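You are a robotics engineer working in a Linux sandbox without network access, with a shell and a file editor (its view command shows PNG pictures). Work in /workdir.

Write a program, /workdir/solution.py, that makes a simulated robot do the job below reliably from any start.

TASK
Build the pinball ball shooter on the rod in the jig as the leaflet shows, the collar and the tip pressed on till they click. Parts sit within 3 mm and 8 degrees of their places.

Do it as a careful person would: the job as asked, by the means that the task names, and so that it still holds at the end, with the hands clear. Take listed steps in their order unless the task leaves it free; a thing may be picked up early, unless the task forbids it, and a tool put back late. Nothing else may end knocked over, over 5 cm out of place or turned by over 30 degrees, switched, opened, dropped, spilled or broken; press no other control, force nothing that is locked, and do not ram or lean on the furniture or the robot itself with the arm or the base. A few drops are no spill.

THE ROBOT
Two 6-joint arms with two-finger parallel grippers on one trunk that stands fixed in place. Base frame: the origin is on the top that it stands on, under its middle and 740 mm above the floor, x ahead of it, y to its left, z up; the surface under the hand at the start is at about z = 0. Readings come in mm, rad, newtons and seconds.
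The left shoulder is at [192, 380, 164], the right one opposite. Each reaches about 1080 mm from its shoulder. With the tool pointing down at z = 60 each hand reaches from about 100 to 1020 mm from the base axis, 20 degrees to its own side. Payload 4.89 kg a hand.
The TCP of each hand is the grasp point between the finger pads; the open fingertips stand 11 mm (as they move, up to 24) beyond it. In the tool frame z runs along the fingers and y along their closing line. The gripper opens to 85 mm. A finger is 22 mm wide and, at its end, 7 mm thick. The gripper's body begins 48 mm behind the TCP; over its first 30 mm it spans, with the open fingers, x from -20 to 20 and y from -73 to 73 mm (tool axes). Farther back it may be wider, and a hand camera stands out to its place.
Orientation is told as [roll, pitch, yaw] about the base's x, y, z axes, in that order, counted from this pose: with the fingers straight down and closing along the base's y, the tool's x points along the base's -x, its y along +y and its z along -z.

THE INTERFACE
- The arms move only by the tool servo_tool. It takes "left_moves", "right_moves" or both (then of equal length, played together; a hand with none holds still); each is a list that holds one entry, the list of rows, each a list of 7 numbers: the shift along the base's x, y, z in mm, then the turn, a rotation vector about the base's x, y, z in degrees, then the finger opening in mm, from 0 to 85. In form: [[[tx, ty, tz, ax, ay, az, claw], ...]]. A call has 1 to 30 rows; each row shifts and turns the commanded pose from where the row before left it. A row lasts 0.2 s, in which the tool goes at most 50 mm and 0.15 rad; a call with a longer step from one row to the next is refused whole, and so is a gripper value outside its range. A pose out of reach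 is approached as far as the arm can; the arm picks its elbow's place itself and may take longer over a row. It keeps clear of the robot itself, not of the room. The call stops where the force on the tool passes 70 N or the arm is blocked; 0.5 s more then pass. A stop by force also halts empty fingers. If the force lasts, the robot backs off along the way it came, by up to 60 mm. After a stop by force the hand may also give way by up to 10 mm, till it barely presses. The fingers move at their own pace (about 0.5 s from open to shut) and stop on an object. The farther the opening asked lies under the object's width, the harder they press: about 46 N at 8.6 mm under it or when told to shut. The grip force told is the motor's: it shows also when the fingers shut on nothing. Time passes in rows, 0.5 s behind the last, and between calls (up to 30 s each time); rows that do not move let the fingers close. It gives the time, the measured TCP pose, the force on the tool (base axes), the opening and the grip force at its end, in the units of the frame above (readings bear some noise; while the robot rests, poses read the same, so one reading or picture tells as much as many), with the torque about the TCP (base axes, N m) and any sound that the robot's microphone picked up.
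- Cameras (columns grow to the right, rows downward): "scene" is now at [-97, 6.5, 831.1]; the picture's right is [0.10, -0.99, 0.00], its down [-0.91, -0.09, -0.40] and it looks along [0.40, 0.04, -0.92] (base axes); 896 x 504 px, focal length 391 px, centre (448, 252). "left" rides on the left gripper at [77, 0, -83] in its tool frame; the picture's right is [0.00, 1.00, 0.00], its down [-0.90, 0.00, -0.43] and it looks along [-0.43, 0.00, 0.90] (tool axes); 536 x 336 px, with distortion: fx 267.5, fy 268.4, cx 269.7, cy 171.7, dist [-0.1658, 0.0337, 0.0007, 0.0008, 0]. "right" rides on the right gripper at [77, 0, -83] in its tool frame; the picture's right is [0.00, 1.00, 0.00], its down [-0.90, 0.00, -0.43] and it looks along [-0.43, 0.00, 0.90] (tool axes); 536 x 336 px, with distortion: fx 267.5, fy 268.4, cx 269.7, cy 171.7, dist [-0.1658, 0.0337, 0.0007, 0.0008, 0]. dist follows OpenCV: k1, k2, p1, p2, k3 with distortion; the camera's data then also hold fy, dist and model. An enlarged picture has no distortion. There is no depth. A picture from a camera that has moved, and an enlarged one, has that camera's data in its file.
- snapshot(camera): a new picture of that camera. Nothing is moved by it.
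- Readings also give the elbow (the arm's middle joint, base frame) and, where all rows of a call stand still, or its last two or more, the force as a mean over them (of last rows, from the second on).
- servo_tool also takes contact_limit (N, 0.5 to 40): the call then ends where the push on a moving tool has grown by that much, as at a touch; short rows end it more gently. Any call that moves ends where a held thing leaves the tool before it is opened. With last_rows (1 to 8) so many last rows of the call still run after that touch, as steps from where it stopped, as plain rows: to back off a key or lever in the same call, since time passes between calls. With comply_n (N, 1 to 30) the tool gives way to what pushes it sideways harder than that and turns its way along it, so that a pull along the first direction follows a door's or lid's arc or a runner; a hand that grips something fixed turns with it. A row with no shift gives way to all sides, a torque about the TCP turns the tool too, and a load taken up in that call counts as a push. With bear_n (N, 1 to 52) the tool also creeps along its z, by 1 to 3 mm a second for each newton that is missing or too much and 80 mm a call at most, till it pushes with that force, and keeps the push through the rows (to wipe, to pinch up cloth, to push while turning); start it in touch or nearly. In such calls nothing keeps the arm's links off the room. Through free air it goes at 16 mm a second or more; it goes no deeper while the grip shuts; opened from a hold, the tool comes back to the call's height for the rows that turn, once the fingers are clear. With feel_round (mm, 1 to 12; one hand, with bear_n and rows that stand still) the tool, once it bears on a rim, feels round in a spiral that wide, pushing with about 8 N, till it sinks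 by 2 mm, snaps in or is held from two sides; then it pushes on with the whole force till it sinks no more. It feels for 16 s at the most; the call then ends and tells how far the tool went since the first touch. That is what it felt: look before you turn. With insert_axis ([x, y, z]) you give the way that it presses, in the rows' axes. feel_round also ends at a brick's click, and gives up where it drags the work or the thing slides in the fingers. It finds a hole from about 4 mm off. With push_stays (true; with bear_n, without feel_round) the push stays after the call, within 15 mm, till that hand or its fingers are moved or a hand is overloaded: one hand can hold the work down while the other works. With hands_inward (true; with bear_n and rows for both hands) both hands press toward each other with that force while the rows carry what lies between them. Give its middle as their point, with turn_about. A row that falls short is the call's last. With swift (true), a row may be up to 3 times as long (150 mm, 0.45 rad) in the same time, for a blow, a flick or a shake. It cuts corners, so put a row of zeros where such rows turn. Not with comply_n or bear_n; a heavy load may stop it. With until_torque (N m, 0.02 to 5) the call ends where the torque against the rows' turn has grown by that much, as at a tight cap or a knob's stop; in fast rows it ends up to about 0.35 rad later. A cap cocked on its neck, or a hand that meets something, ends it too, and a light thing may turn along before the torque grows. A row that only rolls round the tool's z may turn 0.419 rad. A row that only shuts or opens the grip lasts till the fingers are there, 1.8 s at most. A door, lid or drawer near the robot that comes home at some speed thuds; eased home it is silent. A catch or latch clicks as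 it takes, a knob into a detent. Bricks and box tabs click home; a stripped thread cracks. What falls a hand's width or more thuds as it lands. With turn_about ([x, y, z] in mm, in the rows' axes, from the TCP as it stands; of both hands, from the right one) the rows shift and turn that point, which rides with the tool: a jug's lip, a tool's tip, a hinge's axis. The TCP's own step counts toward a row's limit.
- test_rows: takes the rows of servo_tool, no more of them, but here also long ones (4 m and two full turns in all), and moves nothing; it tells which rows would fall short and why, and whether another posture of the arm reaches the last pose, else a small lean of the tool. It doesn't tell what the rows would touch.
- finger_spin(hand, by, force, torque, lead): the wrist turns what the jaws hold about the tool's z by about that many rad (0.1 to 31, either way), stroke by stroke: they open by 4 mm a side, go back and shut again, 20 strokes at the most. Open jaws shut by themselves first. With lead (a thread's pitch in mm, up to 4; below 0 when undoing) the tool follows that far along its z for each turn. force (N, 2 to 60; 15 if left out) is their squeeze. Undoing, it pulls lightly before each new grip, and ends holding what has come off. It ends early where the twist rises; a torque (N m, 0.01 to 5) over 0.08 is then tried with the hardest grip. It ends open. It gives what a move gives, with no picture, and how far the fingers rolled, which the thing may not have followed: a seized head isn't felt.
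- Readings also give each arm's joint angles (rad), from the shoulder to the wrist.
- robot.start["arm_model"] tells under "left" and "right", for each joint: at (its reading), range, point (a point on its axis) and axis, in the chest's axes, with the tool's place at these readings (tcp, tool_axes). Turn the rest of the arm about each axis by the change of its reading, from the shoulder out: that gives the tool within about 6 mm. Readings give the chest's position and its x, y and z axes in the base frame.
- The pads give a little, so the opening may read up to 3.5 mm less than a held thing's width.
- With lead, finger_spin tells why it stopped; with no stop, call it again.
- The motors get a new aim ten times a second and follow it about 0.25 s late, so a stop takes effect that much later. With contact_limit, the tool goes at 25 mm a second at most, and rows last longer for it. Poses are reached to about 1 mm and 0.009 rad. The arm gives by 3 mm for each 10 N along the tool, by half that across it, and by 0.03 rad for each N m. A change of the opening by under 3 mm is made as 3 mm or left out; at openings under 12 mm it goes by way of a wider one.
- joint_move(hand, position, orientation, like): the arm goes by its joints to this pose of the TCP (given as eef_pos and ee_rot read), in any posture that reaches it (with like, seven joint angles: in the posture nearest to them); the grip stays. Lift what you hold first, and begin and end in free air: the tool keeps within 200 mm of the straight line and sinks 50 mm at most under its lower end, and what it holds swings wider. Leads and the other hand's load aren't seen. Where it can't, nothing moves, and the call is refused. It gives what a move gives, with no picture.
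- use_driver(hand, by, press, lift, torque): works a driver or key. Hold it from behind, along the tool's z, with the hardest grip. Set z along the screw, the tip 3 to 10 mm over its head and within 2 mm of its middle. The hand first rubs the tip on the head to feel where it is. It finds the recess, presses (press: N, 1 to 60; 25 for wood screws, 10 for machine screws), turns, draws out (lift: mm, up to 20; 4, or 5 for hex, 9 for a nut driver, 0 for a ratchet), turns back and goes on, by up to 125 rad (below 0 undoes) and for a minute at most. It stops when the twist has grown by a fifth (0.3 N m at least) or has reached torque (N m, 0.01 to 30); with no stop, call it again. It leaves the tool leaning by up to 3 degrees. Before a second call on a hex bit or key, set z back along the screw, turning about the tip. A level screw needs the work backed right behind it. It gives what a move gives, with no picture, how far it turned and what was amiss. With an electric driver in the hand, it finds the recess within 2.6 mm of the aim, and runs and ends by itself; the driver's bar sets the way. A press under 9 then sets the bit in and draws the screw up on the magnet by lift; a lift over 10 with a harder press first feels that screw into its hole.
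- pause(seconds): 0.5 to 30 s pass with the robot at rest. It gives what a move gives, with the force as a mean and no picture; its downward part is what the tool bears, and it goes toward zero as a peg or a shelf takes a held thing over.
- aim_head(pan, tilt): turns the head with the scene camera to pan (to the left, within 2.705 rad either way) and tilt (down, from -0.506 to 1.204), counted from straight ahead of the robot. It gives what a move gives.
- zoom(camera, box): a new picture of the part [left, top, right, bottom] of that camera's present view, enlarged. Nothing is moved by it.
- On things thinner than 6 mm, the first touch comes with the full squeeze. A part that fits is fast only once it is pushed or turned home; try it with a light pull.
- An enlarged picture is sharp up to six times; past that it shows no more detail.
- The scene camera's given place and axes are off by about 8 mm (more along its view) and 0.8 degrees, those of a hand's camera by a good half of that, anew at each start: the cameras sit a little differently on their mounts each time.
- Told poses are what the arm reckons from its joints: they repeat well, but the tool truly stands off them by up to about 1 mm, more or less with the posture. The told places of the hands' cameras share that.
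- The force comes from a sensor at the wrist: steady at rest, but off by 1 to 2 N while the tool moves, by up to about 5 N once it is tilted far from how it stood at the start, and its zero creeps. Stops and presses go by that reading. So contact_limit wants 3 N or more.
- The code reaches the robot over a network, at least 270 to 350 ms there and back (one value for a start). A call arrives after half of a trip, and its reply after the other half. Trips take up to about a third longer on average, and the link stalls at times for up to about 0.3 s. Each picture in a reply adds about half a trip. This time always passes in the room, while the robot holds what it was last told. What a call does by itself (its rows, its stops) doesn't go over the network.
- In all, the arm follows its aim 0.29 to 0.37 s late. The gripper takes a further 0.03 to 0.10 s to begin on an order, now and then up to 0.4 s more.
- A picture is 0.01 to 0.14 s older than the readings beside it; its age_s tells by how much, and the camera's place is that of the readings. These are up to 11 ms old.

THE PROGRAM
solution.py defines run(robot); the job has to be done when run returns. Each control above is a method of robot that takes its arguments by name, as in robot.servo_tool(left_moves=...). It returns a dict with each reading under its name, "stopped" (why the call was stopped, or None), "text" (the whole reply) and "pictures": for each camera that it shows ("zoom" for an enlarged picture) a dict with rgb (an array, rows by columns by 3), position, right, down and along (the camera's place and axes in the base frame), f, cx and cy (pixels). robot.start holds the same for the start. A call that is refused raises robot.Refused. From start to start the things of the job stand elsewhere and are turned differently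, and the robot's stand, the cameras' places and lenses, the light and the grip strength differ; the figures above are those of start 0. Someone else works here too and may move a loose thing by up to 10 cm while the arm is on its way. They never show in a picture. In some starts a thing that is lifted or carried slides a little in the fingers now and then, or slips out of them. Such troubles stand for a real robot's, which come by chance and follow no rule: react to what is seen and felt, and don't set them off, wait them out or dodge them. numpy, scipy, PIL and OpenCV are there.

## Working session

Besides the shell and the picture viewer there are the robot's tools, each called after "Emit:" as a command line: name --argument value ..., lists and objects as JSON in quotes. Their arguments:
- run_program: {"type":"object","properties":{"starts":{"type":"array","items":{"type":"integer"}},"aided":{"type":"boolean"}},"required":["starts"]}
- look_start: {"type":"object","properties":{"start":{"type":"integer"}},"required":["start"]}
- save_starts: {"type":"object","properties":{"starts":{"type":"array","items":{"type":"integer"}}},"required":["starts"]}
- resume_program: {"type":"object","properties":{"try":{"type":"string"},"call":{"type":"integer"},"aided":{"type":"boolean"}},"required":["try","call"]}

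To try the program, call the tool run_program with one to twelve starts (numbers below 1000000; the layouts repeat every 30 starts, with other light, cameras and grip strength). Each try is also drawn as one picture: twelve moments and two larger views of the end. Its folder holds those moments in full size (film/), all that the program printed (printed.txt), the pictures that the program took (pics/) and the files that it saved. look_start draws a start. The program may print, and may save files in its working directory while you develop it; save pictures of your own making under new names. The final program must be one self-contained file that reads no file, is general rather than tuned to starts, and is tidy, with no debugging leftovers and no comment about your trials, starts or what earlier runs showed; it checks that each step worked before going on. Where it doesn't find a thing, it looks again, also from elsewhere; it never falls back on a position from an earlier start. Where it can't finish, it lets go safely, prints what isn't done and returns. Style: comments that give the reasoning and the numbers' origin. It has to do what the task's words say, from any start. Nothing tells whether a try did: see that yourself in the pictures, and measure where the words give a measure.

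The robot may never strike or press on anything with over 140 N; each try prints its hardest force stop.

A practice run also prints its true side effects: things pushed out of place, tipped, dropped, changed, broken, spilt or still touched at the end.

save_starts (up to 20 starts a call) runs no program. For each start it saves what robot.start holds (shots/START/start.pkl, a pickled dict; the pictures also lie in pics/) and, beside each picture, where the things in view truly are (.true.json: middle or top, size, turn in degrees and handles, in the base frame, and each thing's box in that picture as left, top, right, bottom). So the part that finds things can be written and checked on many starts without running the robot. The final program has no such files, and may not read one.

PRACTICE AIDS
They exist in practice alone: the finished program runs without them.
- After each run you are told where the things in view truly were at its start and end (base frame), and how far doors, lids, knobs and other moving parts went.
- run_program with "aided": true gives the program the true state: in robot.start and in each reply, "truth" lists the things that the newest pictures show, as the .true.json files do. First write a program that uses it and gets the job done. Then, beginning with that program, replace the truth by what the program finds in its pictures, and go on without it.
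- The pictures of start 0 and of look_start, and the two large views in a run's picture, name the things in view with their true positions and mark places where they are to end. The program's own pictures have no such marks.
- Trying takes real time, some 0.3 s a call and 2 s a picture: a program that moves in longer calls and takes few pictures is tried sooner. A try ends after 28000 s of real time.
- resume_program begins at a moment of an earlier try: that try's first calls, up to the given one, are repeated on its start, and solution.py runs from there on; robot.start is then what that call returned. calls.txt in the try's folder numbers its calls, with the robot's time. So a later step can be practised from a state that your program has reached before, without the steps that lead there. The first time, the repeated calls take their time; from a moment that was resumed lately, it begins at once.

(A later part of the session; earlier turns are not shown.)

Emit:
run_program --starts '[21,28,29,3,4,5,6,7,9,10]' --aided true

```text
start 21: the program ran to its end; ended at 379 s after 231 calls; force stops 0; side effects: none; picture: runs/018_start21/film.png
truly, at the start (base frame, mm): short barrel spring middle [191.0, 405.0, 10.0], turned -87.0 degrees; shooter housing middle [200.0, -182.0, 23.0], turned -78.0 degrees; long shooter spring middle [268.0, 345.0, 44.0], turned -97.0 degrees; brass shooter collar middle [180.0, -9.0, 5.0], turned 30.0 degrees; white shooter tip middle [342.0, -202.0, 8.0], turned 152.0 degrees; ball shooter leaflet middle [487.0, -31.0, 133.0], turned -62.0 degrees; spring peg block middle [262.0, 295.0, 10.0], turned -97.0 degrees
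truly, at the end (base frame, mm): short barrel spring middle [233.0, 74.0, 42.0], turned -144.0 degrees; shooter housing middle [169.0, -159.0, 16.0], turned -173.0 degrees; long shooter spring middle [268.0, 345.0, 44.0], turned -97.0 degrees; brass shooter collar middle [180.0, -9.0, 5.0], turned 30.0 degrees; white shooter tip middle [342.0, -202.0, 8.0], turned 152.0 degrees
[145] To fit the short spring: it is no longer where it was seen; trying again.
[228] Can't fit the housing: neither hand can get at it.
[231] Not done: fit the housing, set the housing straight, fit the long spring, fit the collar, press the collar on, keep the housing straight, fit the tip, press the tip on.

start 28: the program ran to its end; ended at 82 s after 82 calls; force stops 0; side effects: none; picture: runs/018_start28/film.png
truly, at the start (base frame, mm): short barrel spring middle [413.0, 335.0, 10.0], turned 97.0 degrees; shooter housing middle [31.0, 159.0, 23.0], turned -139.0 degrees; long shooter spring middle [299.0, 338.0, 44.0], turned -123.0 degrees; brass shooter collar middle [119.0, 313.0, 5.0], turned 134.0 degrees; white shooter tip middle [105.0, 176.0, 8.0], turned -170.0 degrees; ball shooter leaflet middle [366.0, 7.0, 133.0], turned -123.0 degrees; scrap tray middle [454.0, 547.0, 13.0], turned -123.0 degrees; brass post nut middle [644.0, 725.0, 63.0], turned -123.0 degrees; playfield leaflet middle [768.0, 580.0, 133.0], turned -123.0 degrees; shooter rod middle [166.0, 138.0, 101.0], turned -123.0 degrees; spring peg block middle [271.0, 297.0, 10.0], turned -123.0 degrees
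truly, at the end (base frame, mm): short barrel spring middle [413.0, 335.0, 10.0], turned 97.0 degrees; shooter housing middle [31.0, 159.0, 23.0], turned -139.0 degrees; long shooter spring middle [299.0, 338.0, 44.0], turned -123.0 degrees; brass shooter collar middle [119.0, 313.0, 5.0], turned 134.0 degrees; white shooter tip middle [105.0, 176.0, 8.0], turned -170.0 degrees
[10] To find the jig: the pictures of the jig don't agree; trying again.
[20] To find the jig: the pictures of the jig don't agree; trying again.
[30] To find the jig: the pictures of the jig don't agree; trying again.
[40] To find the jig: the pictures of the jig don't agree; trying again.
[50] To find the jig: the pictures of the jig don't agree; trying again.
[60] To find the jig: the pictures of the jig don't agree; trying again.
[70] To find the jig: the pictures of the jig don't agree; trying again.
[80] To find the jig: the pictures of the jig don't agree; trying again.
[82] Not done: find the jig, fit the short spring, fit the housing, set the housing straight, fit the long spring, fit the collar, press the collar on, keep the housing straight, fit the tip, press the tip on.

start 29: the program ran to its end; ended at 82 s after 82 calls; force stops 0; side effects: none; picture: runs/018_start29/film.png
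truly, at the start (base frame, mm): short barrel spring middle [58.0, 297.0, 10.0], turned 139.0 degrees; shooter housing middle [60.0, -145.0, 23.0], turned 155.0 degrees; long shooter spring middle [278.0, 300.0, 44.0], turned -97.0 degrees; brass shooter collar middle [160.0, 313.0, 5.0], turned -45.0 degrees; ball shooter leaflet middle [316.0, -43.0, 133.0], turned -123.0 degrees; brass post nut middle [594.0, 675.0, 63.0], turned -123.0 degrees; new cover middle [621.0, 814.0, 16.0], turned -123.0 degrees; scrap tray middle [404.0, 497.0, 13.0], turned -123.0 degrees; cover rest middle [619.0, 823.0, 7.0], turned -123.0 degrees; spring peg block middle [272.0, 250.0, 10.0], turned -97.0 degrees
truly, at the end (base frame, mm): short barrel spring middle [58.0, 297.0, 10.0], turned 139.0 degrees; shooter housing middle [60.0, -145.0, 23.0], turned 155.0 degrees; long shooter spring middle [278.0, 300.0, 44.0], turned -97.0 degrees; brass shooter collar middle [160.0, 313.0, 5.0], turned -45.0 degrees; white shooter tip middle [81.0, -2.0, 8.0], turned 94.0 degrees
[10] To find the jig: the pictures of the jig don't agree; trying again.
[20] To find the jig: the pictures of the jig don't agree; trying again.
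[30] To find the jig: the pictures of the jig don't agree; trying again.
[40] To find the jig: the pictures of the jig don't agree; trying again.
[50] To find the jig: the pictures of the jig don't agree; trying again.
[60] To find the jig: the pictures of the jig don't agree; trying again.
[70] To find the jig: the pictures of the jig don't agree; trying again.
[80] To find the jig: the pictures of the jig don't agree; trying again.
[82] Not done: find the jig, fit the short spring, fit the housing, set the housing straight, fit the long spring, fit the collar, press the collar on, keep the housing straight, fit the tip, press the tip on.

start 3: the program ran to its end; ended at 76 s after 82 calls; force stops 0; side effects: none; picture: runs/018_start3/film.png
truly, at the start (base frame, mm): short barrel spring middle [34.0, 275.0, 10.0], turned -128.0 degrees; shooter housing middle [40.0, -100.0, 23.0], turned 155.0 degrees; long shooter spring middle [249.0, 288.0, 44.0], turned -123.0 degrees; brass shooter collar middle [201.0, 372.0, 5.0], turned 119.0 degrees; white shooter tip middle [67.0, -33.0, 8.0], turned -75.0 degrees; ball shooter leaflet middle [316.0, -43.0, 133.0], turned -123.0 degrees; scrap tray middle [404.0, 497.0, 13.0], turned -123.0 degrees; brass post nut middle [594.0, 675.0, 63.0], turned -123.0 degrees; playfield leaflet middle [718.0, 530.0, 133.0], turned -123.0 degrees; spring peg block middle [221.0, 247.0, 10.0], turned -123.0 degrees; new cover middle [621.0, 814.0, 16.0], turned -123.0 degrees
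truly, at the end (base frame, mm): short barrel spring middle [34.0, 275.0, 10.0], turned -128.0 degrees; shooter housing middle [40.0, -100.0, 23.0], turned 155.0 degrees; long shooter spring middle [249.0, 288.0, 44.0], turned -123.0 degrees; brass shooter collar middle [201.0, 372.0, 5.0], turned 119.0 degrees; white shooter tip middle [67.0, -33.0, 8.0], turned -75.0 degrees
[10] To find the jig: the pictures of the jig don't agree; trying again.
[20] To find the jig: the pictures of the jig don't agree; trying again.
[30] To find the jig: the pictures of the jig don't agree; trying again.
[40] To find the jig: the pictures of the jig don't agree; trying again.
[50] To find the jig: the pictures of the jig don't agree; trying again.
[60] To find the jig: the pictures of the jig don't agree; trying again.
[70] To find the jig: the pictures of the jig don't agree; trying again.
[80] To find the jig: the pictures of the jig don't agree; trying again.
[82] Not done: find the jig, fit the short spring, fit the housing, set the housing straight, fit the long spring, fit the collar, press the collar on, keep the housing straight, fit the tip, press the tip on.

start 4: the program ran to its end; ended at 900 s after 581 calls; force stops 0; side effects: none; picture: runs/018_start4/film.png
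truly, at the start (base frame, mm): short barrel spring middle [183.0, 204.0, 10.0], turned -93.0 degrees; shooter housing middle [192.0, -227.0, 23.0], turned -54.0 degrees; long shooter spring middle [191.0, 346.0, 44.0], turned -41.0 degrees; brass shooter collar middle [126.0, 281.0, 5.0], turned -151.0 degrees; white shooter tip middle [227.0, -104.0, 8.0], turned -72.0 degrees; ball shooter leaflet middle [466.0, 122.0, 133.0], turned -78.0 degrees; shooter rod middle [232.0, 74.0, 101.0], turned -78.0 degrees; spring peg block middle [228.0, 313.0, 10.0], turned -41.0 degrees; playfield leaflet middle [345.0, 812.0, 133.0], turned -78.0 degrees
truly, at the end (base frame, mm): shooter housing middle [232.0, 74.0, 74.0], turned -80.0 degrees; long shooter spring middle [232.0, 74.0, 130.0], turned -48.0 degrees; brass shooter collar middle [232.0, 74.0, 170.0], turned -139.0 degrees; white shooter tip middle [227.0, -104.0, 8.0], turned -72.0 degrees
[578] Can't fit the collar: it is nowhere to be seen.
[581] Not done: fit the collar, press the collar on, keep the housing straight, fit the tip, press the tip on.

start 5: the program ran to its end; ended at 1079 s after 663 calls; force stops 0; side effects: none; picture: runs/018_start5/film.png
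truly, at the start (base frame, mm): short barrel spring middle [462.0, -359.0, 10.0], turned -103.0 degrees; shooter housing middle [220.0, -794.0, 23.0], turned -45.0 degrees; long shooter spring middle [331.0, -431.0, 44.0], turned -102.0 degrees; brass shooter collar middle [317.0, -504.0, 15.0], turned 33.0 degrees; white shooter tip middle [314.0, -676.0, 8.0], turned -151.0 degrees; playfield leaflet middle [486.0, 104.0, 133.0], turned -78.0 degrees; brass post nut middle [296.0, 119.0, 63.0], turned -78.0 degrees; scrap tray middle [288.0, -140.0, 13.0], turned -78.0 degrees; shooter rod middle [374.0, -633.0, 101.0], turned -78.0 degrees; new cover middle [218.0, 237.0, 16.0], turned -78.0 degrees; cover rest middle [209.0, 242.0, 7.0], turned -78.0 degrees
truly, at the end (base frame, mm): short barrel spring middle [374.0, -634.0, 42.0], turned -136.0 degrees; shooter housing middle [373.0, -634.0, 74.0], turned -77.0 degrees; long shooter spring middle [373.0, -634.0, 130.0], turned -108.0 degrees; brass shooter collar middle [374.0, -634.0, 169.0], turned 135.0 degrees; white shooter tip middle [374.0, -634.0, 192.0], turned 21.0 degrees
[239] To fit the housing: it is no longer where it was seen; trying again.
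[511] To fit the collar: a move was stopped: stopped in row 2 (right hand): the held thing left the tool; the commanded pose is now the measured one; trying again.
[663] The shooter is built.

start 6: the program ran to its end; ended at 640 s after 464 calls; force stops 0; side effects: none; picture: runs/018_start6/film.png
truly, at the start (base frame, mm): short barrel spring middle [289.0, 387.0, 10.0], turned 51.0 degrees; shooter housing middle [230.0, -104.0, 23.0], turned -78.0 degrees; long shooter spring middle [165.0, 268.0, 44.0], turned -98.0 degrees; brass shooter collar middle [106.0, 208.0, 5.0], turned 19.0 degrees; white shooter tip middle [182.0, -225.0, 8.0], turned -135.0 degrees; ball shooter leaflet middle [469.0, 119.0, 133.0], turned -76.0 degrees; playfield leaflet middle [345.0, 812.0, 133.0], turned -78.0 degrees; shooter rod middle [232.0, 74.0, 101.0], turned -78.0 degrees; brass post nut middle [154.0, 827.0, 63.0], turned -78.0 degrees; spring peg block middle [158.0, 218.0, 10.0], turned -98.0 degrees; scrap tray middle [146.0, 567.0, 13.0], turned -78.0 degrees; new cover middle [76.0, 944.0, 16.0], turned -78.0 degrees; cover rest middle [68.0, 949.0, 7.0], turned -78.0 degrees
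truly, at the end (base frame, mm): short barrel spring middle [232.0, 74.0, 42.0], turned 46.0 degrees; shooter housing middle [230.0, -104.0, 23.0], turned -78.0 degrees; long shooter spring middle [165.0, 268.0, 44.0], turned -98.0 degrees; brass shooter collar middle [106.0, 208.0, 5.0], turned 19.0 degrees; white shooter tip middle [182.0, -225.0, 8.0], turned -135.0 degrees
[462] Can't fit the short spring: it is nowhere to be seen.
[464] Not done: fit the short spring, fit the housing, set the housing straight, fit the long spring, fit the collar, press the collar on, keep the housing straight, fit the tip, press the tip on.

start 7: the program ran to its end; ended at 198 s after 129 calls; force stops 0; side effects: none; picture: runs/018_start7/film.png
truly, at the start (base frame, mm): short barrel spring middle [157.0, 34.0, 10.0], turned -84.0 degrees; shooter housing middle [149.0, -226.0, 23.0], turned -140.0 degrees; long shooter spring middle [212.0, 310.0, 44.0], turned -96.0 degrees; brass shooter collar middle [360.0, 386.0, 5.0], turned -99.0 degrees; white shooter tip middle [263.0, -86.0, 8.0], turned 113.0 degrees; ball shooter leaflet middle [466.0, 122.0, 133.0], turned -78.0 degrees; shooter rod middle [232.0, 74.0, 101.0], turned -78.0 degrees
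truly, at the end (base frame, mm): short barrel spring middle [180.0, 76.0, 10.0], turned -113.0 degrees; shooter housing middle [149.0, -226.0, 23.0], turned -140.0 degrees; long shooter spring middle [212.0, 310.0, 44.0], turned -96.0 degrees; brass shooter collar middle [360.0, 386.0, 5.0], turned -99.0 degrees; white shooter tip middle [263.0, -86.0, 8.0], turned 113.0 degrees
[127] Can't fit the short spring: neither hand can get at it.
[129] Not done: fit the short spring, fit the housing, set the housing straight, fit the long spring, fit the collar, press the collar on, keep the housing straight, fit the tip, press the tip on.

start 9: the program ran to its end; ended at 80 s after 82 calls; force stops 0; side effects: none; picture: runs/018_start9/film.png
truly, at the start (base frame, mm): short barrel spring middle [304.0, 214.0, 10.0], turned -125.0 degrees; shooter housing middle [46.0, 164.0, 23.0], turned -24.0 degrees; long shooter spring middle [190.0, 297.0, 44.0], turned -117.0 degrees; brass shooter collar middle [239.0, 399.0, 5.0], turned -19.0 degrees; white shooter tip middle [2.0, -171.0, 8.0], turned 125.0 degrees; ball shooter leaflet middle [316.0, -43.0, 133.0], turned -123.0 degrees; brass post nut middle [594.0, 675.0, 63.0], turned -123.0 degrees; shooter rod middle [116.0, 88.0, 101.0], turned -123.0 degrees; scrap tray middle [404.0, 497.0, 13.0], turned -123.0 degrees
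truly, at the end (base frame, mm): short barrel spring middle [304.0, 214.0, 10.0], turned -125.0 degrees; shooter housing middle [46.0, 164.0, 23.0], turned -24.0 degrees; long shooter spring middle [190.0, 297.0, 44.0], turned -117.0 degrees; brass shooter collar middle [239.0, 399.0, 5.0], turned -19.0 degrees; white shooter tip middle [2.0, -171.0, 8.0], turned 125.0 degrees
[10] To find the jig: the pictures of the jig don't agree; trying again.
[20] To find the jig: the pictures of the jig don't agree; trying again.
[30] To find the jig: the pictures of the jig don't agree; trying again.
[40] To find the jig: the pictures of the jig don't agree; trying again.
[50] To find the jig: the pictures of the jig don't agree; trying again.
[60] To find the jig: the pictures of the jig don't agree; trying again.
[70] To find the jig: the pictures of the jig don't agree; trying again.
[80] To find the jig: the pictures of the jig don't agree; trying again.
[82] Not done: find the jig, fit the short spring, fit the housing, set the housing straight, fit the long spring, fit the collar, press the collar on, keep the housing straight, fit the tip, press the tip on.

start 10: the program ran to its end; ended at 952 s after 625 calls; force stops 0; side effects: none; picture: runs/018_start10/film.png
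truly, at the start (base frame, mm): short barrel spring middle [136.0, 122.0, 10.0], turned -114.0 degrees; shooter housing middle [184.0, -155.0, 23.0], turned -49.0 degrees; brass shooter collar middle [274.0, 342.0, 5.0], turned -50.0 degrees; white shooter tip middle [230.0, -236.0, 8.0], turned 103.0 degrees; ball shooter leaflet middle [466.0, 122.0, 133.0], turned -78.0 degrees; shooter rod middle [232.0, 74.0, 101.0], turned -78.0 degrees
truly, at the end (base frame, mm): shooter housing middle [184.0, -155.0, 23.0], turned -49.0 degrees; long shooter spring middle [168.0, 292.0, 44.0], turned -95.0 degrees; brass shooter collar middle [274.0, 342.0, 5.0], turned -50.0 degrees; white shooter tip middle [230.0, -236.0, 8.0], turned 103.0 degrees
[289] To fit the short spring: there is no way to park the right arm; trying again.
[623] Can't fit the short spring: it is nowhere to be seen.
[625] Not done: fit the short spring, fit the housing, set the housing straight, fit the long spring, fit the collar, press the collar on, keep the housing straight, fit the tip, press the tip on.
```

```bash
cd /workdir; for s in 21 4 5 6 7 10; do echo == $s; sed -n '/DROP/,$p' runs/018_start$s/log.txt | grep -vE "lead .* NO|BADCOL|no viewpoint|feel|confirm (block|collar|housing|tip|long spring) 0" | cut -c1-190 | awk '{k=$3 $4; if(k==p){c++; if(c>3) next} else c=0; p=k; print}' | head -60; done
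```

```text
== 21
[114 166s] DROP short spring from [218.9 417.3 120.8]
[115 168s]   ! ['heard: thud']
[136 197s]   lead short spring 0.81 err [ 1.1 -1.7 -0.5] 
[141 204s]   confirm short spring 0.66 err [-0.2 -0.9 -0.5] 
[141 204s] surveyed ['block', 'housing', 'collar', 'tip', 'long spring', 'short spring'] tiles 6
[141 204s]    truth {'centre': [229.0, 427.0, 10.0], 'tilt': 0, 'foot_top_z': [0.0, 19.0]}
[141 204s] PLAN short spring [228.8 426.1   0. ] upright ('left', 32, 18.0, 34.0, np.float64(0.5), None)
[145 210s]   pick short spring NO 0.07 err [21.8 58.1 -0.5]
[145 210s] >>> To fit the short spring: it is no longer where it was seen; trying again.
[166 241s]   lead short spring 0.75 err [ 1.6 -1.3 -0.5] 
[171 248s]   confirm short spring 0.66 err [ 1.9 -1.2 -0.5] 
[171 248s] surveyed ['block', 'housing', 'collar', 'tip', 'long spring', 'short spring'] tiles 7
[171 248s]    truth {'centre': [207.0, 368.0, 10.0], 'tilt': 0, 'foot_top_z': [0.0, 19.0]}
[171 248s] PLAN short spring [208.9 366.8   0. ] upright ('left', 24, 18.0, 34.0, np.float64(1.1), None)
[175 254s]   pick short spring 0.62 err [ 0.1  0.4 -0.5] 
[179 262s]   picked (17.2, 17.2)
[183 270s]   slip [ 0.1 -0.4  0. ] 0.40 err [ 0.   0.5 -3. ] tilt 1
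[193 293s]   on rod short spring 0.51 ('-2.0', 'err [-1.4  0.2 -2.5]', '-0.0')
[193 293s] PLAN housing [ 200.7 -182.5    0. ] upright ('left', 40, 18.5, 34.5, np.float64(0.1), None)
[197 299s]   pick housing 0.78 err [ 0.2  0.3 -0.5] dyaw -0 
[201 308s]   picked (18.9, 18.9)
[203 310s] DROP housing from [ 202.2 -189.2  270.2]
[204 311s]   ! ['heard: thud']
[223 344s]   lead housing 0.61 err [ 1.1  0.9 -0.4] dyaw 90 tilt 107 
[228 350s] surveyed ['block', 'collar', 'tip', 'long spring', 'housing'] tiles 8
[228 350s]    truth {'centre': [169.0, -159.0, 16.0], 'tilt': 107, 'foot_top_z': [-12.0, 44.0]}
[228 350s] PLAN housing [ 167.  -137.3   22.5] lying None
[228 350s] >>> Can't fit the housing: neither hand can get at it.
[231 379s] >>> Not done: fit the housing, set the housing straight, fit the long spring, fit the collar, press the collar on, keep the housing straight, fit the tip, press the tip on.
[231 379s] real 484 cpu 47
== 4
[94 124s] DROP short spring from [199.9 220.3 213.7]
[95 125s]   ! ['heard: thud']
[116 155s]   lead short spring 0.69 err [-0.9 -0.3 -0.5] 
[117 155s]   lead short spring 0.44 err [  21.  -218.8   17.5] 
[121 162s]   confirm short spring 0.60 err [-0.4 -0.2 -0.5] 
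[121 162s] surveyed ['block', 'housing', 'collar', 'tip', 'long spring', 'short spring'] tiles 7
[121 162s]    truth {'centre': [204.0, 299.0, 20.0], 'tilt': 0, 'foot_top_z': [10.0, 29.0]}
[121 162s] PLAN short spring [203.6 298.8  10. ] upright ('right', 32, 18.0, 34.0, np.float64(0.4), None)
[125 169s]   pick short spring 0.69 err [-0.4 -0.3 -0.5] 
[129 177s]   picked (17.0, 17.0)
[133 183s]   slip [0.2 0.6 0. ] 0.59 err [0.2 0.8 0.2]
[143 207s]   on rod short spring 0.53 ('-2.4', 'err [-0.6 -0.2 -2.9]', '-0.0')
[143 207s] PLAN housing [ 191.3 -227.     0. ] upright ('right', 40, 18.5, 34.5, np.float64(0.2), None)
[147 214s]   pick housing 0.78 err [-0.6  0.7 -0.5] dyaw 0 
[151 222s]   picked (18.5, 18.5)
[153 225s] DROP housing from [ 198.1 -228.1  340.4]
[154 226s]   ! ['heard: thud']
[172 249s]   lead housing 0.87 err [ 0.9  1.9 -0.5] dyaw 1 
[177 256s] surveyed ['block', 'collar', 'tip', 'long spring', 'housing'] tiles 8
[177 256s]    truth {'centre': [158.0, -200.0, 23.0], 'tilt': 0, 'foot_top_z': [0.0, 45.0]}
[177 256s] PLAN housing [ 158.5 -200.     0. ] upright ('right', 40, 18.5, 34.5, np.float64(0.2), None)
[181 261s]   pick housing 0.78 err [-0.3  0.2 -0.5] dyaw 1 
[185 269s]   picked (18.5, 18.5)
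[189 275s]   slip [-0.1  0.   0. ] 0.57 err [-0.1  0.5 -0.4] dyaw 2
[199 300s]   on rod housing 0.44 ('-0.6', 'err [-0.8 -0.3 -1.1] dyaw -0', '-1.9')
[202 302s]   on rod housing 0.45 ('-0.6', 'err [-0.6 -0.2 -1.1] dyaw 0', '-1.2')
[202 302s] PLAN long spring [189.3 346.   10. ] upright ('right', 40, 14.0, 30.0, np.float64(0.2), None)
[206 309s]   pick long spring 0.90 err [ 0.3 -0.1 -0.5] 
[210 318s]   picked (14.1, 14.1)
[211 318s] DROP long spring from [197.  341.2 142.4]
[227 341s]   lead long spring 0.70 err [-0.7 -0.8 -0.5] 
[228 341s]   lead long spring 0.42 err [-55.5 -61.5 -10.5] 
[232 349s] surveyed ['block', 'collar', 'tip', 'long spring'] tiles 9
[232 349s]    truth {'centre': [191.0, 347.0, 44.0], 'tilt': 0, 'foot_top_z': [10.0, 77.0]}
[232 349s] PLAN long spring [191.  346.8  10. ] upright ('right', 32, 14.0, 30.0, np.float64(0.4), None)
[236 355s]   pick long spring 0.69 err [-0.1  0.2 -0.5] 
[240 364s]   picked (14.4, 14.4)
[244 370s]   slip [-1. -0.  0.] 0.58 err [-1.2  0.3 -0.4] tilt 1
[254 392s]   on rod long spring 0.34 ('-2.3', 'err [-0.6 -0.4 -2.8]', '-0.0')
[254 392s] PLAN collar [126.  280.4   0. ] upright ('right', 40, 18.0, 34.0, np.float64(0.2), None)
[258 399s]   pick collar 0.97 err [-0.3  0.2 -0. ] 
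[262 406s]   picked (18.1, 18.1)
[264 411s] DROP collar from [240.6  73.5 294.4]
[277 430s]   lead collar 0.62 err [  29.2  175.1 -151. ] dyaw -173 
[282 436s]   confirm collar NO 0.21 err [  29.2  175.1 -151. ] dyaw -173
[285 440s]   confirm collar NO 0.21 err [  29.2  175.1 -151. ] dyaw -173
[310 475s]   lead collar 0.57 err [  28.3   13.9 -133. ] dyaw 152 
[311 475s]   lead collar 0.56 err [  30.2    4.6 -133. ] dyaw 151 
[315 480s]   confirm collar NO 0.35 err [  28.3   13.9 -133. ] dyaw 152
[318 486s]   confirm collar NO 0.17 err [  28.3   13.9 -133. ] dyaw 152
[321 489s]   confirm collar NO 0.15 err [  30.2    4.6 -133. ] dyaw 151
[324 494s]   confirm collar NO 0.23 err [  30.2    4.6 -133. ] dyaw 151
[328 498s]   lead collar 0.62 err [  57.9  204.1 -151. ] dyaw -82 
[329 498s]   lead collar 0.60 err [  32.2  174.9 -151. ] dyaw -82 
[330 498s]   lead collar 0.59 err [ -39.2   38.2 -133. ] dyaw 151 
[333 504s]   confirm collar NO 0.16 err [  57.9  204.1 -151. ] dyaw -82
[336 510s]   confirm collar NO 0.28 err [  57.9  204.1 -151. ] dyaw -82
[339 512s]   confirm collar NO 0.24 err [  32.2  174.9 -151. ] dyaw -82
[342 519s]   confirm collar NO 0.18 err [  32.2  174.9 -151. ] dyaw -82
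[392 589s]   lead collar 0.64 err [  64.8  212.  -151. ] dyaw -172 
== 5
[174 265s] DROP short spring from [ 413.2 -352.1  129.7]
[175 266s]   ! ['heard: thud']
[199 302s]   lead short spring 0.66 err [ 1.9  2.5 -0.5] 
[204 309s]   confirm short spring 0.67 err [ 2.5 -1.2 -0.5] 
[204 309s] surveyed ['block', 'housing', 'collar', 'tip', 'long spring', 'short spring'] tiles 27
[204 309s]    truth {'centre': [403.0, -357.0, 10.0], 'tilt': 0, 'foot_top_z': [0.0, 19.0]}
[204 309s] PLAN short spring [ 405.5 -358.2    0. ] upright ('right', 40, 18.0, 34.0, np.float64(0.2), None)
[208 314s]   pick short spring 0.72 err [ 1.4 -0.2 -0.5] 
[212 322s]   picked (16.8, 16.8)
[216 330s]   slip [-0.5 -2.3  0. ] 0.70 err [-0.1 -1.2 -1.6] tilt 4
[235 366s]   on rod short spring 0.54 ('-2.3', 'err [ 0.8 -0.2 -2.8]', '-0.0')
[235 366s] PLAN housing [ 220.8 -792.7    0. ] upright ('right', 40, 18.5, 34.5, np.float64(0.1), None)
[239 372s]   pick housing NO 0.05 err [ 21.8 -74.7  -0.5] dyaw -1
[239 372s] >>> To fit the housing: it is no longer where it was seen; trying again.
[256 391s]   lead housing 0.82 err [ 1.  -0.9 -0.5] dyaw 0 
[261 397s] surveyed ['block', 'collar', 'tip', 'long spring', 'housing'] tiles 28
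[261 397s]    truth {'centre': [199.0, -718.0, 23.0], 'tilt': 0, 'foot_top_z': [0.0, 45.0]}
[261 397s] PLAN housing [ 199.1 -718.5    0. ] upright ('right', 40, 18.5, 34.5, np.float64(0.2), None)
[265 402s]   pick housing 0.66 err [-0.4  0.  -0.5] dyaw 1 
[269 411s]   picked (18.4, 18.4)
[270 411s] DROP housing from [ 199.1 -725.8  110.5]
[305 455s]   lead housing 0.43 err [155.1  34.8  20.6] dyaw -11 
[310 462s]   confirm housing NO 0.18 err [155.1  34.8  20.6] dyaw -11
[313 467s]   confirm housing NO 0.26 err [155.1  34.8  20.6] dyaw -11
[327 488s]   lead housing 0.47 err [-97.9 339.7  -7.4] dyaw 54 
[328 488s]   lead housing 0.45 err [-91.7 359.6  -7.4] dyaw 53 
[332 494s]   confirm housing NO 0.05 err [-97.9 339.7  -7.4] dyaw 54
[335 500s]   confirm housing NO 0.12 err [-97.9 339.7  -7.4] dyaw 54
[338 502s]   confirm housing NO 0.07 err [-91.7 359.6  -7.4] dyaw 53
[341 508s]   confirm housing NO 0.03 err [-91.7 359.6  -7.4] dyaw 53
[365 546s]   lead housing 0.51 err [161.3 176.6  -7.4] dyaw 57 
[366 546s]   lead housing 0.52 err [164.7 192.   -7.4] dyaw 57 
[370 556s]   confirm housing NO 0.42 err [161.3 176.6  -7.4] dyaw 57
[373 563s]   confirm housing NO 0.19 err [161.3 176.6  -7.4] dyaw 57
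[376 565s]   confirm housing NO 0.20 err [164.7 192.   -7.4] dyaw 57
[379 572s]   confirm housing NO 0.42 err [164.7 192.   -7.4] dyaw 57
[398 608s]   lead housing 0.51 err [146.4 153.6  -7.4] dyaw 172 
[399 608s]   lead housing 0.43 err [134.3 108.2  20.6] dyaw 172 
[403 618s]   confirm housing NO 0.15 err [146.4 153.6  -7.4] dyaw 172
[406 625s]   confirm housing NO 0.14 err [146.4 153.6  -7.4] dyaw 172
[409 628s]   confirm housing NO 0.24 err [134.3 108.2  20.6] dyaw 172
[412 634s]   confirm housing NO 0.25 err [134.3 108.2  20.6] dyaw 172
[419 643s]   lead housing 0.67 err [ 0.5 -0.2 -0.5] dyaw -1 
[424 653s] surveyed ['block', 'collar', 'tip', 'long spring', 'housing'] tiles 48
[424 653s]    truth {'centre': [205.0, -709.0, 23.0], 'tilt': 0, 'foot_top_z': [0.0, 45.0]}
[424 653s] PLAN housing [ 205.5 -708.5    0. ] upright ('right', 40, 18.5, 34.5, np.float64(0.3), None)
[428 660s]   pick housing 0.75 err [ 0.1 -0.4 -0.5] dyaw -0 
[432 669s]   picked (18.4, 18.4)
[436 675s]   slip [ 0.6 -1.2 -0. ] 0.41 err [0.  0.2 4. ] dyaw -3 tilt 1
[446 699s]   on rod housing 0.40 ('-0.2', 'err [ 1.3 -0.2 -0.7] dyaw -1', '1.9')
[449 702s]   on rod housing 0.40 ('0.2', 'err [ 1.6 -0.2 -0.3] dyaw -1', '1.5')
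[449 702s] PLAN long spring [ 331.3 -432.    10. ] upright ('right', 40, 14.0, 30.0, np.float64(0.2), None)
[453 709s]   pick long spring 0.79 err [ 0.1 -0.1 -0.5] 
[457 718s]   picked (14.0, 14.0)
[459 721s] DROP long spring from [ 353.3 -476.1  278. ]
[460 722s]   ! ['heard: thud']
[475 744s]   lead long spring 0.92 err [ 1.5 -0.3 -0.5] 
[479 751s] surveyed ['block', 'collar', 'tip', 'long spring'] tiles 49
[479 751s]    truth {'centre': [349.0, -469.0, 44.0], 'tilt': 0, 'foot_top_z': [10.0, 77.0]}
[479 751s] PLAN long spring [ 349.4 -468.3   10. ] upright ('right', 40, 14.0, 30.0, np.float64(0.1), None)
== 6
[125 158s] DROP short spring from [229.9  68.  270.6]
[154 200s]   lead short spring 0.46 err [-271.6  -52.9  -33. ] dyaw 81 
[209 281s]   lead short spring 0.43 err [-216.6 -446.3  -33. ] dyaw 86 
[213 286s]   confirm short spring NO 0.16 err [-216.6 -446.3  -33. ] dyaw 86
[216 294s]   confirm short spring NO 0.21 err [-216.6 -446.3  -33. ] dyaw 86
[232 315s]   lead short spring 0.43 err [-284.7  -95.5  -33. ] dyaw 36 
[237 323s]   confirm short spring NO 0.11 err [-284.7  -95.5  -33. ] dyaw 36
[240 329s]   confirm short spring NO 0.08 err [-284.7  -95.5  -33. ] dyaw 36
[340 455s] adjust 9 jig [232.2  73.6] [232.0, 74.0, 101.0] mount [ 1.4  2.6 -6.2] miss [0.1 0.2 1.3 0.2 0.1 0.8 0.3 0.2 0.6]
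[386 506s]   lead short spring 0.52 err [-124.4 -445.4  -33. ] dyaw -1 
[390 511s]   confirm short spring NO 0.17 err [-124.4 -445.4  -33. ] dyaw -1
[393 519s]   confirm short spring NO 0.19 err [-124.4 -445.4  -33. ] dyaw -1
[397 527s]   lead short spring 0.50 err [-268.6  -48.5  -33. ] dyaw 96 
[448 610s]   lead short spring 0.54 err [-119.   387.6  -33. ] dyaw -13 
[452 615s]   confirm short spring NO 0.39 err [-119.   387.6  -33. ] dyaw -13
[456 626s]   confirm short spring NO 0.13 err [-119.   387.6  -33. ] dyaw -13
[462 632s] surveyed ['block', 'housing', 'collar', 'tip', 'long spring'] tiles 57
[462 632s]    truth {'centre': [232.0, 74.0, 42.0], 'tilt': 0, 'foot_top_z': [32.0, 51.0]}
[462 632s] >>> Can't fit the short spring: it is nowhere to be seen.
[464 640s] >>> Not done: fit the short spring, fit the housing, set the housing straight, fit the long spring, fit the collar, press the collar on, keep the housing straight, fit the tip, pr
[464 640s] real 851 cpu 97
== 7
[97 143s] DROP short spring from [177.4  75.3 299.9]
[98 144s]   ! ['heard: thud']
[119 176s]   lead short spring 0.88 err [-0.2 -0.2 -0.5] 
[120 176s]   lead short spring 0.50 err [42.7 -4.  27.5] 
[127 192s]   confirm short spring 0.61 err [ 0.  -0.2 -0.5] 
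[127 192s] surveyed ['block', 'housing', 'collar', 'tip', 'long spring', 'short spring'] tiles 7
[127 192s]    truth {'centre': [180.0, 76.0, 10.0], 'tilt': 0, 'foot_top_z': [0.0, 19.0]}
[127 192s] PLAN short spring [180.   75.8   0. ] upright None
[127 192s] >>> Can't fit the short spring: neither hand can get at it.
[129 198s] >>> Not done: fit the short spring, fit the housing, set the housing straight, fit the long spring, fit the collar, press the collar on, keep the housing straight, fit the tip, pr
[129 198s] real 240 cpu 16
== 10
[108 143s] DROP short spring from [235.1  80.6 270.3]
[109 144s]   ! ['heard: thud']
[184 252s]   lead short spring 0.55 err [-126.3 -447.7  -32.5] 
[188 257s]   confirm short spring NO 0.17 err [-126.3 -447.7  -32.5]
[192 267s]   confirm short spring NO 0.09 err [-126.3 -447.7  -32.5]
[234 326s]   lead short spring 0.43 err [-137.3  414.4  -33. ] dyaw -178 
[237 333s]   confirm short spring NO 0.36 err [-137.3  414.4  -33. ] dyaw -178
[241 342s]   confirm short spring NO 0.31 err [-137.3  414.4  -33. ] dyaw -178
[267 369s] test_rows right hand would fall short: row 14, 15, 16 (row 14: the arm would meet the robot's body; short by 16.0 mm and 0.017 rad; no clear posture reaches the last pose from her
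[284 406s]   lead short spring 0.43 err [-259.3   -9.2  -33. ] dyaw -105 
[288 411s]   confirm short spring NO 0.06 err [-259.3   -9.2  -33. ] dyaw -105
[289 411s] test_rows right hand would fall short: row 10, 11, 12 (row 10: the arm would meet the robot's body; short by 21.0 mm and 0.052 rad; no clear posture reaches the last pose from her
[289 411s] >>> To fit the short spring: there is no way to park the right arm; trying again.
[305 475s]   lead block 0.94 err [-0.6 -1.1 -5. ] dyaw 0 
[348 533s]   lead short spring 0.49 err [-65.5 217.  -22.5] 
[377 564s]   lead short spring 0.47 err [ 0.8 -6.9 -5. ] dyaw -123 
[442 658s]   lead short spring 0.47 err [-177.1  -77.9  -33. ] dyaw -80 
[450 670s]   confirm short spring NO 0.11 err [-177.1  -77.9  -33. ] dyaw -80
[484 727s] adjust 9 jig [232.6  73.6] [232.0, 74.0, 101.0] mount [ 0.8 -2.3  1. ] miss [0.1 0.2 0.1 0.1 0.1 0.2 0.1 0.  0.2]
[531 792s]   lead short spring 0.50 err [   0.7 -317.9  -32.5] 
[553 820s]   lead short spring 0.44 err [-225.7  391.9  -33. ] dyaw -105 
[556 824s]   confirm short spring NO 0.24 err [-225.7  391.9  -33. ] dyaw -105
[560 834s]   confirm short spring NO 0.19 err [-225.7  391.9  -33. ] dyaw -105
[594 894s]   lead short spring 0.53 err [-112.   378.9  -33. ] dyaw 174 
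[595 894s]   lead short spring 0.46 err [-113.6  380.4  -33. ] dyaw 174 
[596 894s]   lead short spring 0.49 err [-100.9  363.8  -33. ] dyaw 168 
[599 899s]   confirm short spring NO 0.37 err [-112.   378.9  -33. ] dyaw 174
[603 910s]   confirm short spring NO 0.09 err [-112.   378.9  -33. ] dyaw 174
[606 913s]   confirm short spring NO 0.09 err [-113.6  380.4  -33. ] dyaw 174
[610 923s]   confirm short spring NO 0.14 err [-113.6  380.4  -33. ] dyaw 174
[623 942s] surveyed ['housing', 'collar', 'tip', 'long spring', 'block'] tiles 82
[623 942s]    truth {'centre': [232.0, 74.0, 42.0], 'tilt': 0, 'foot_top_z': [32.0, 51.0]}
[623 942s] >>> Can't fit the short spring: it is nowhere to be seen.
[625 952s] >>> Not done: fit the short spring, fit the housing, set the housing straight, fit the long spring, fit the collar, press the collar on, keep the housing straight, fit the tip, pr
[625 952s] real 1287 cpu 188
```

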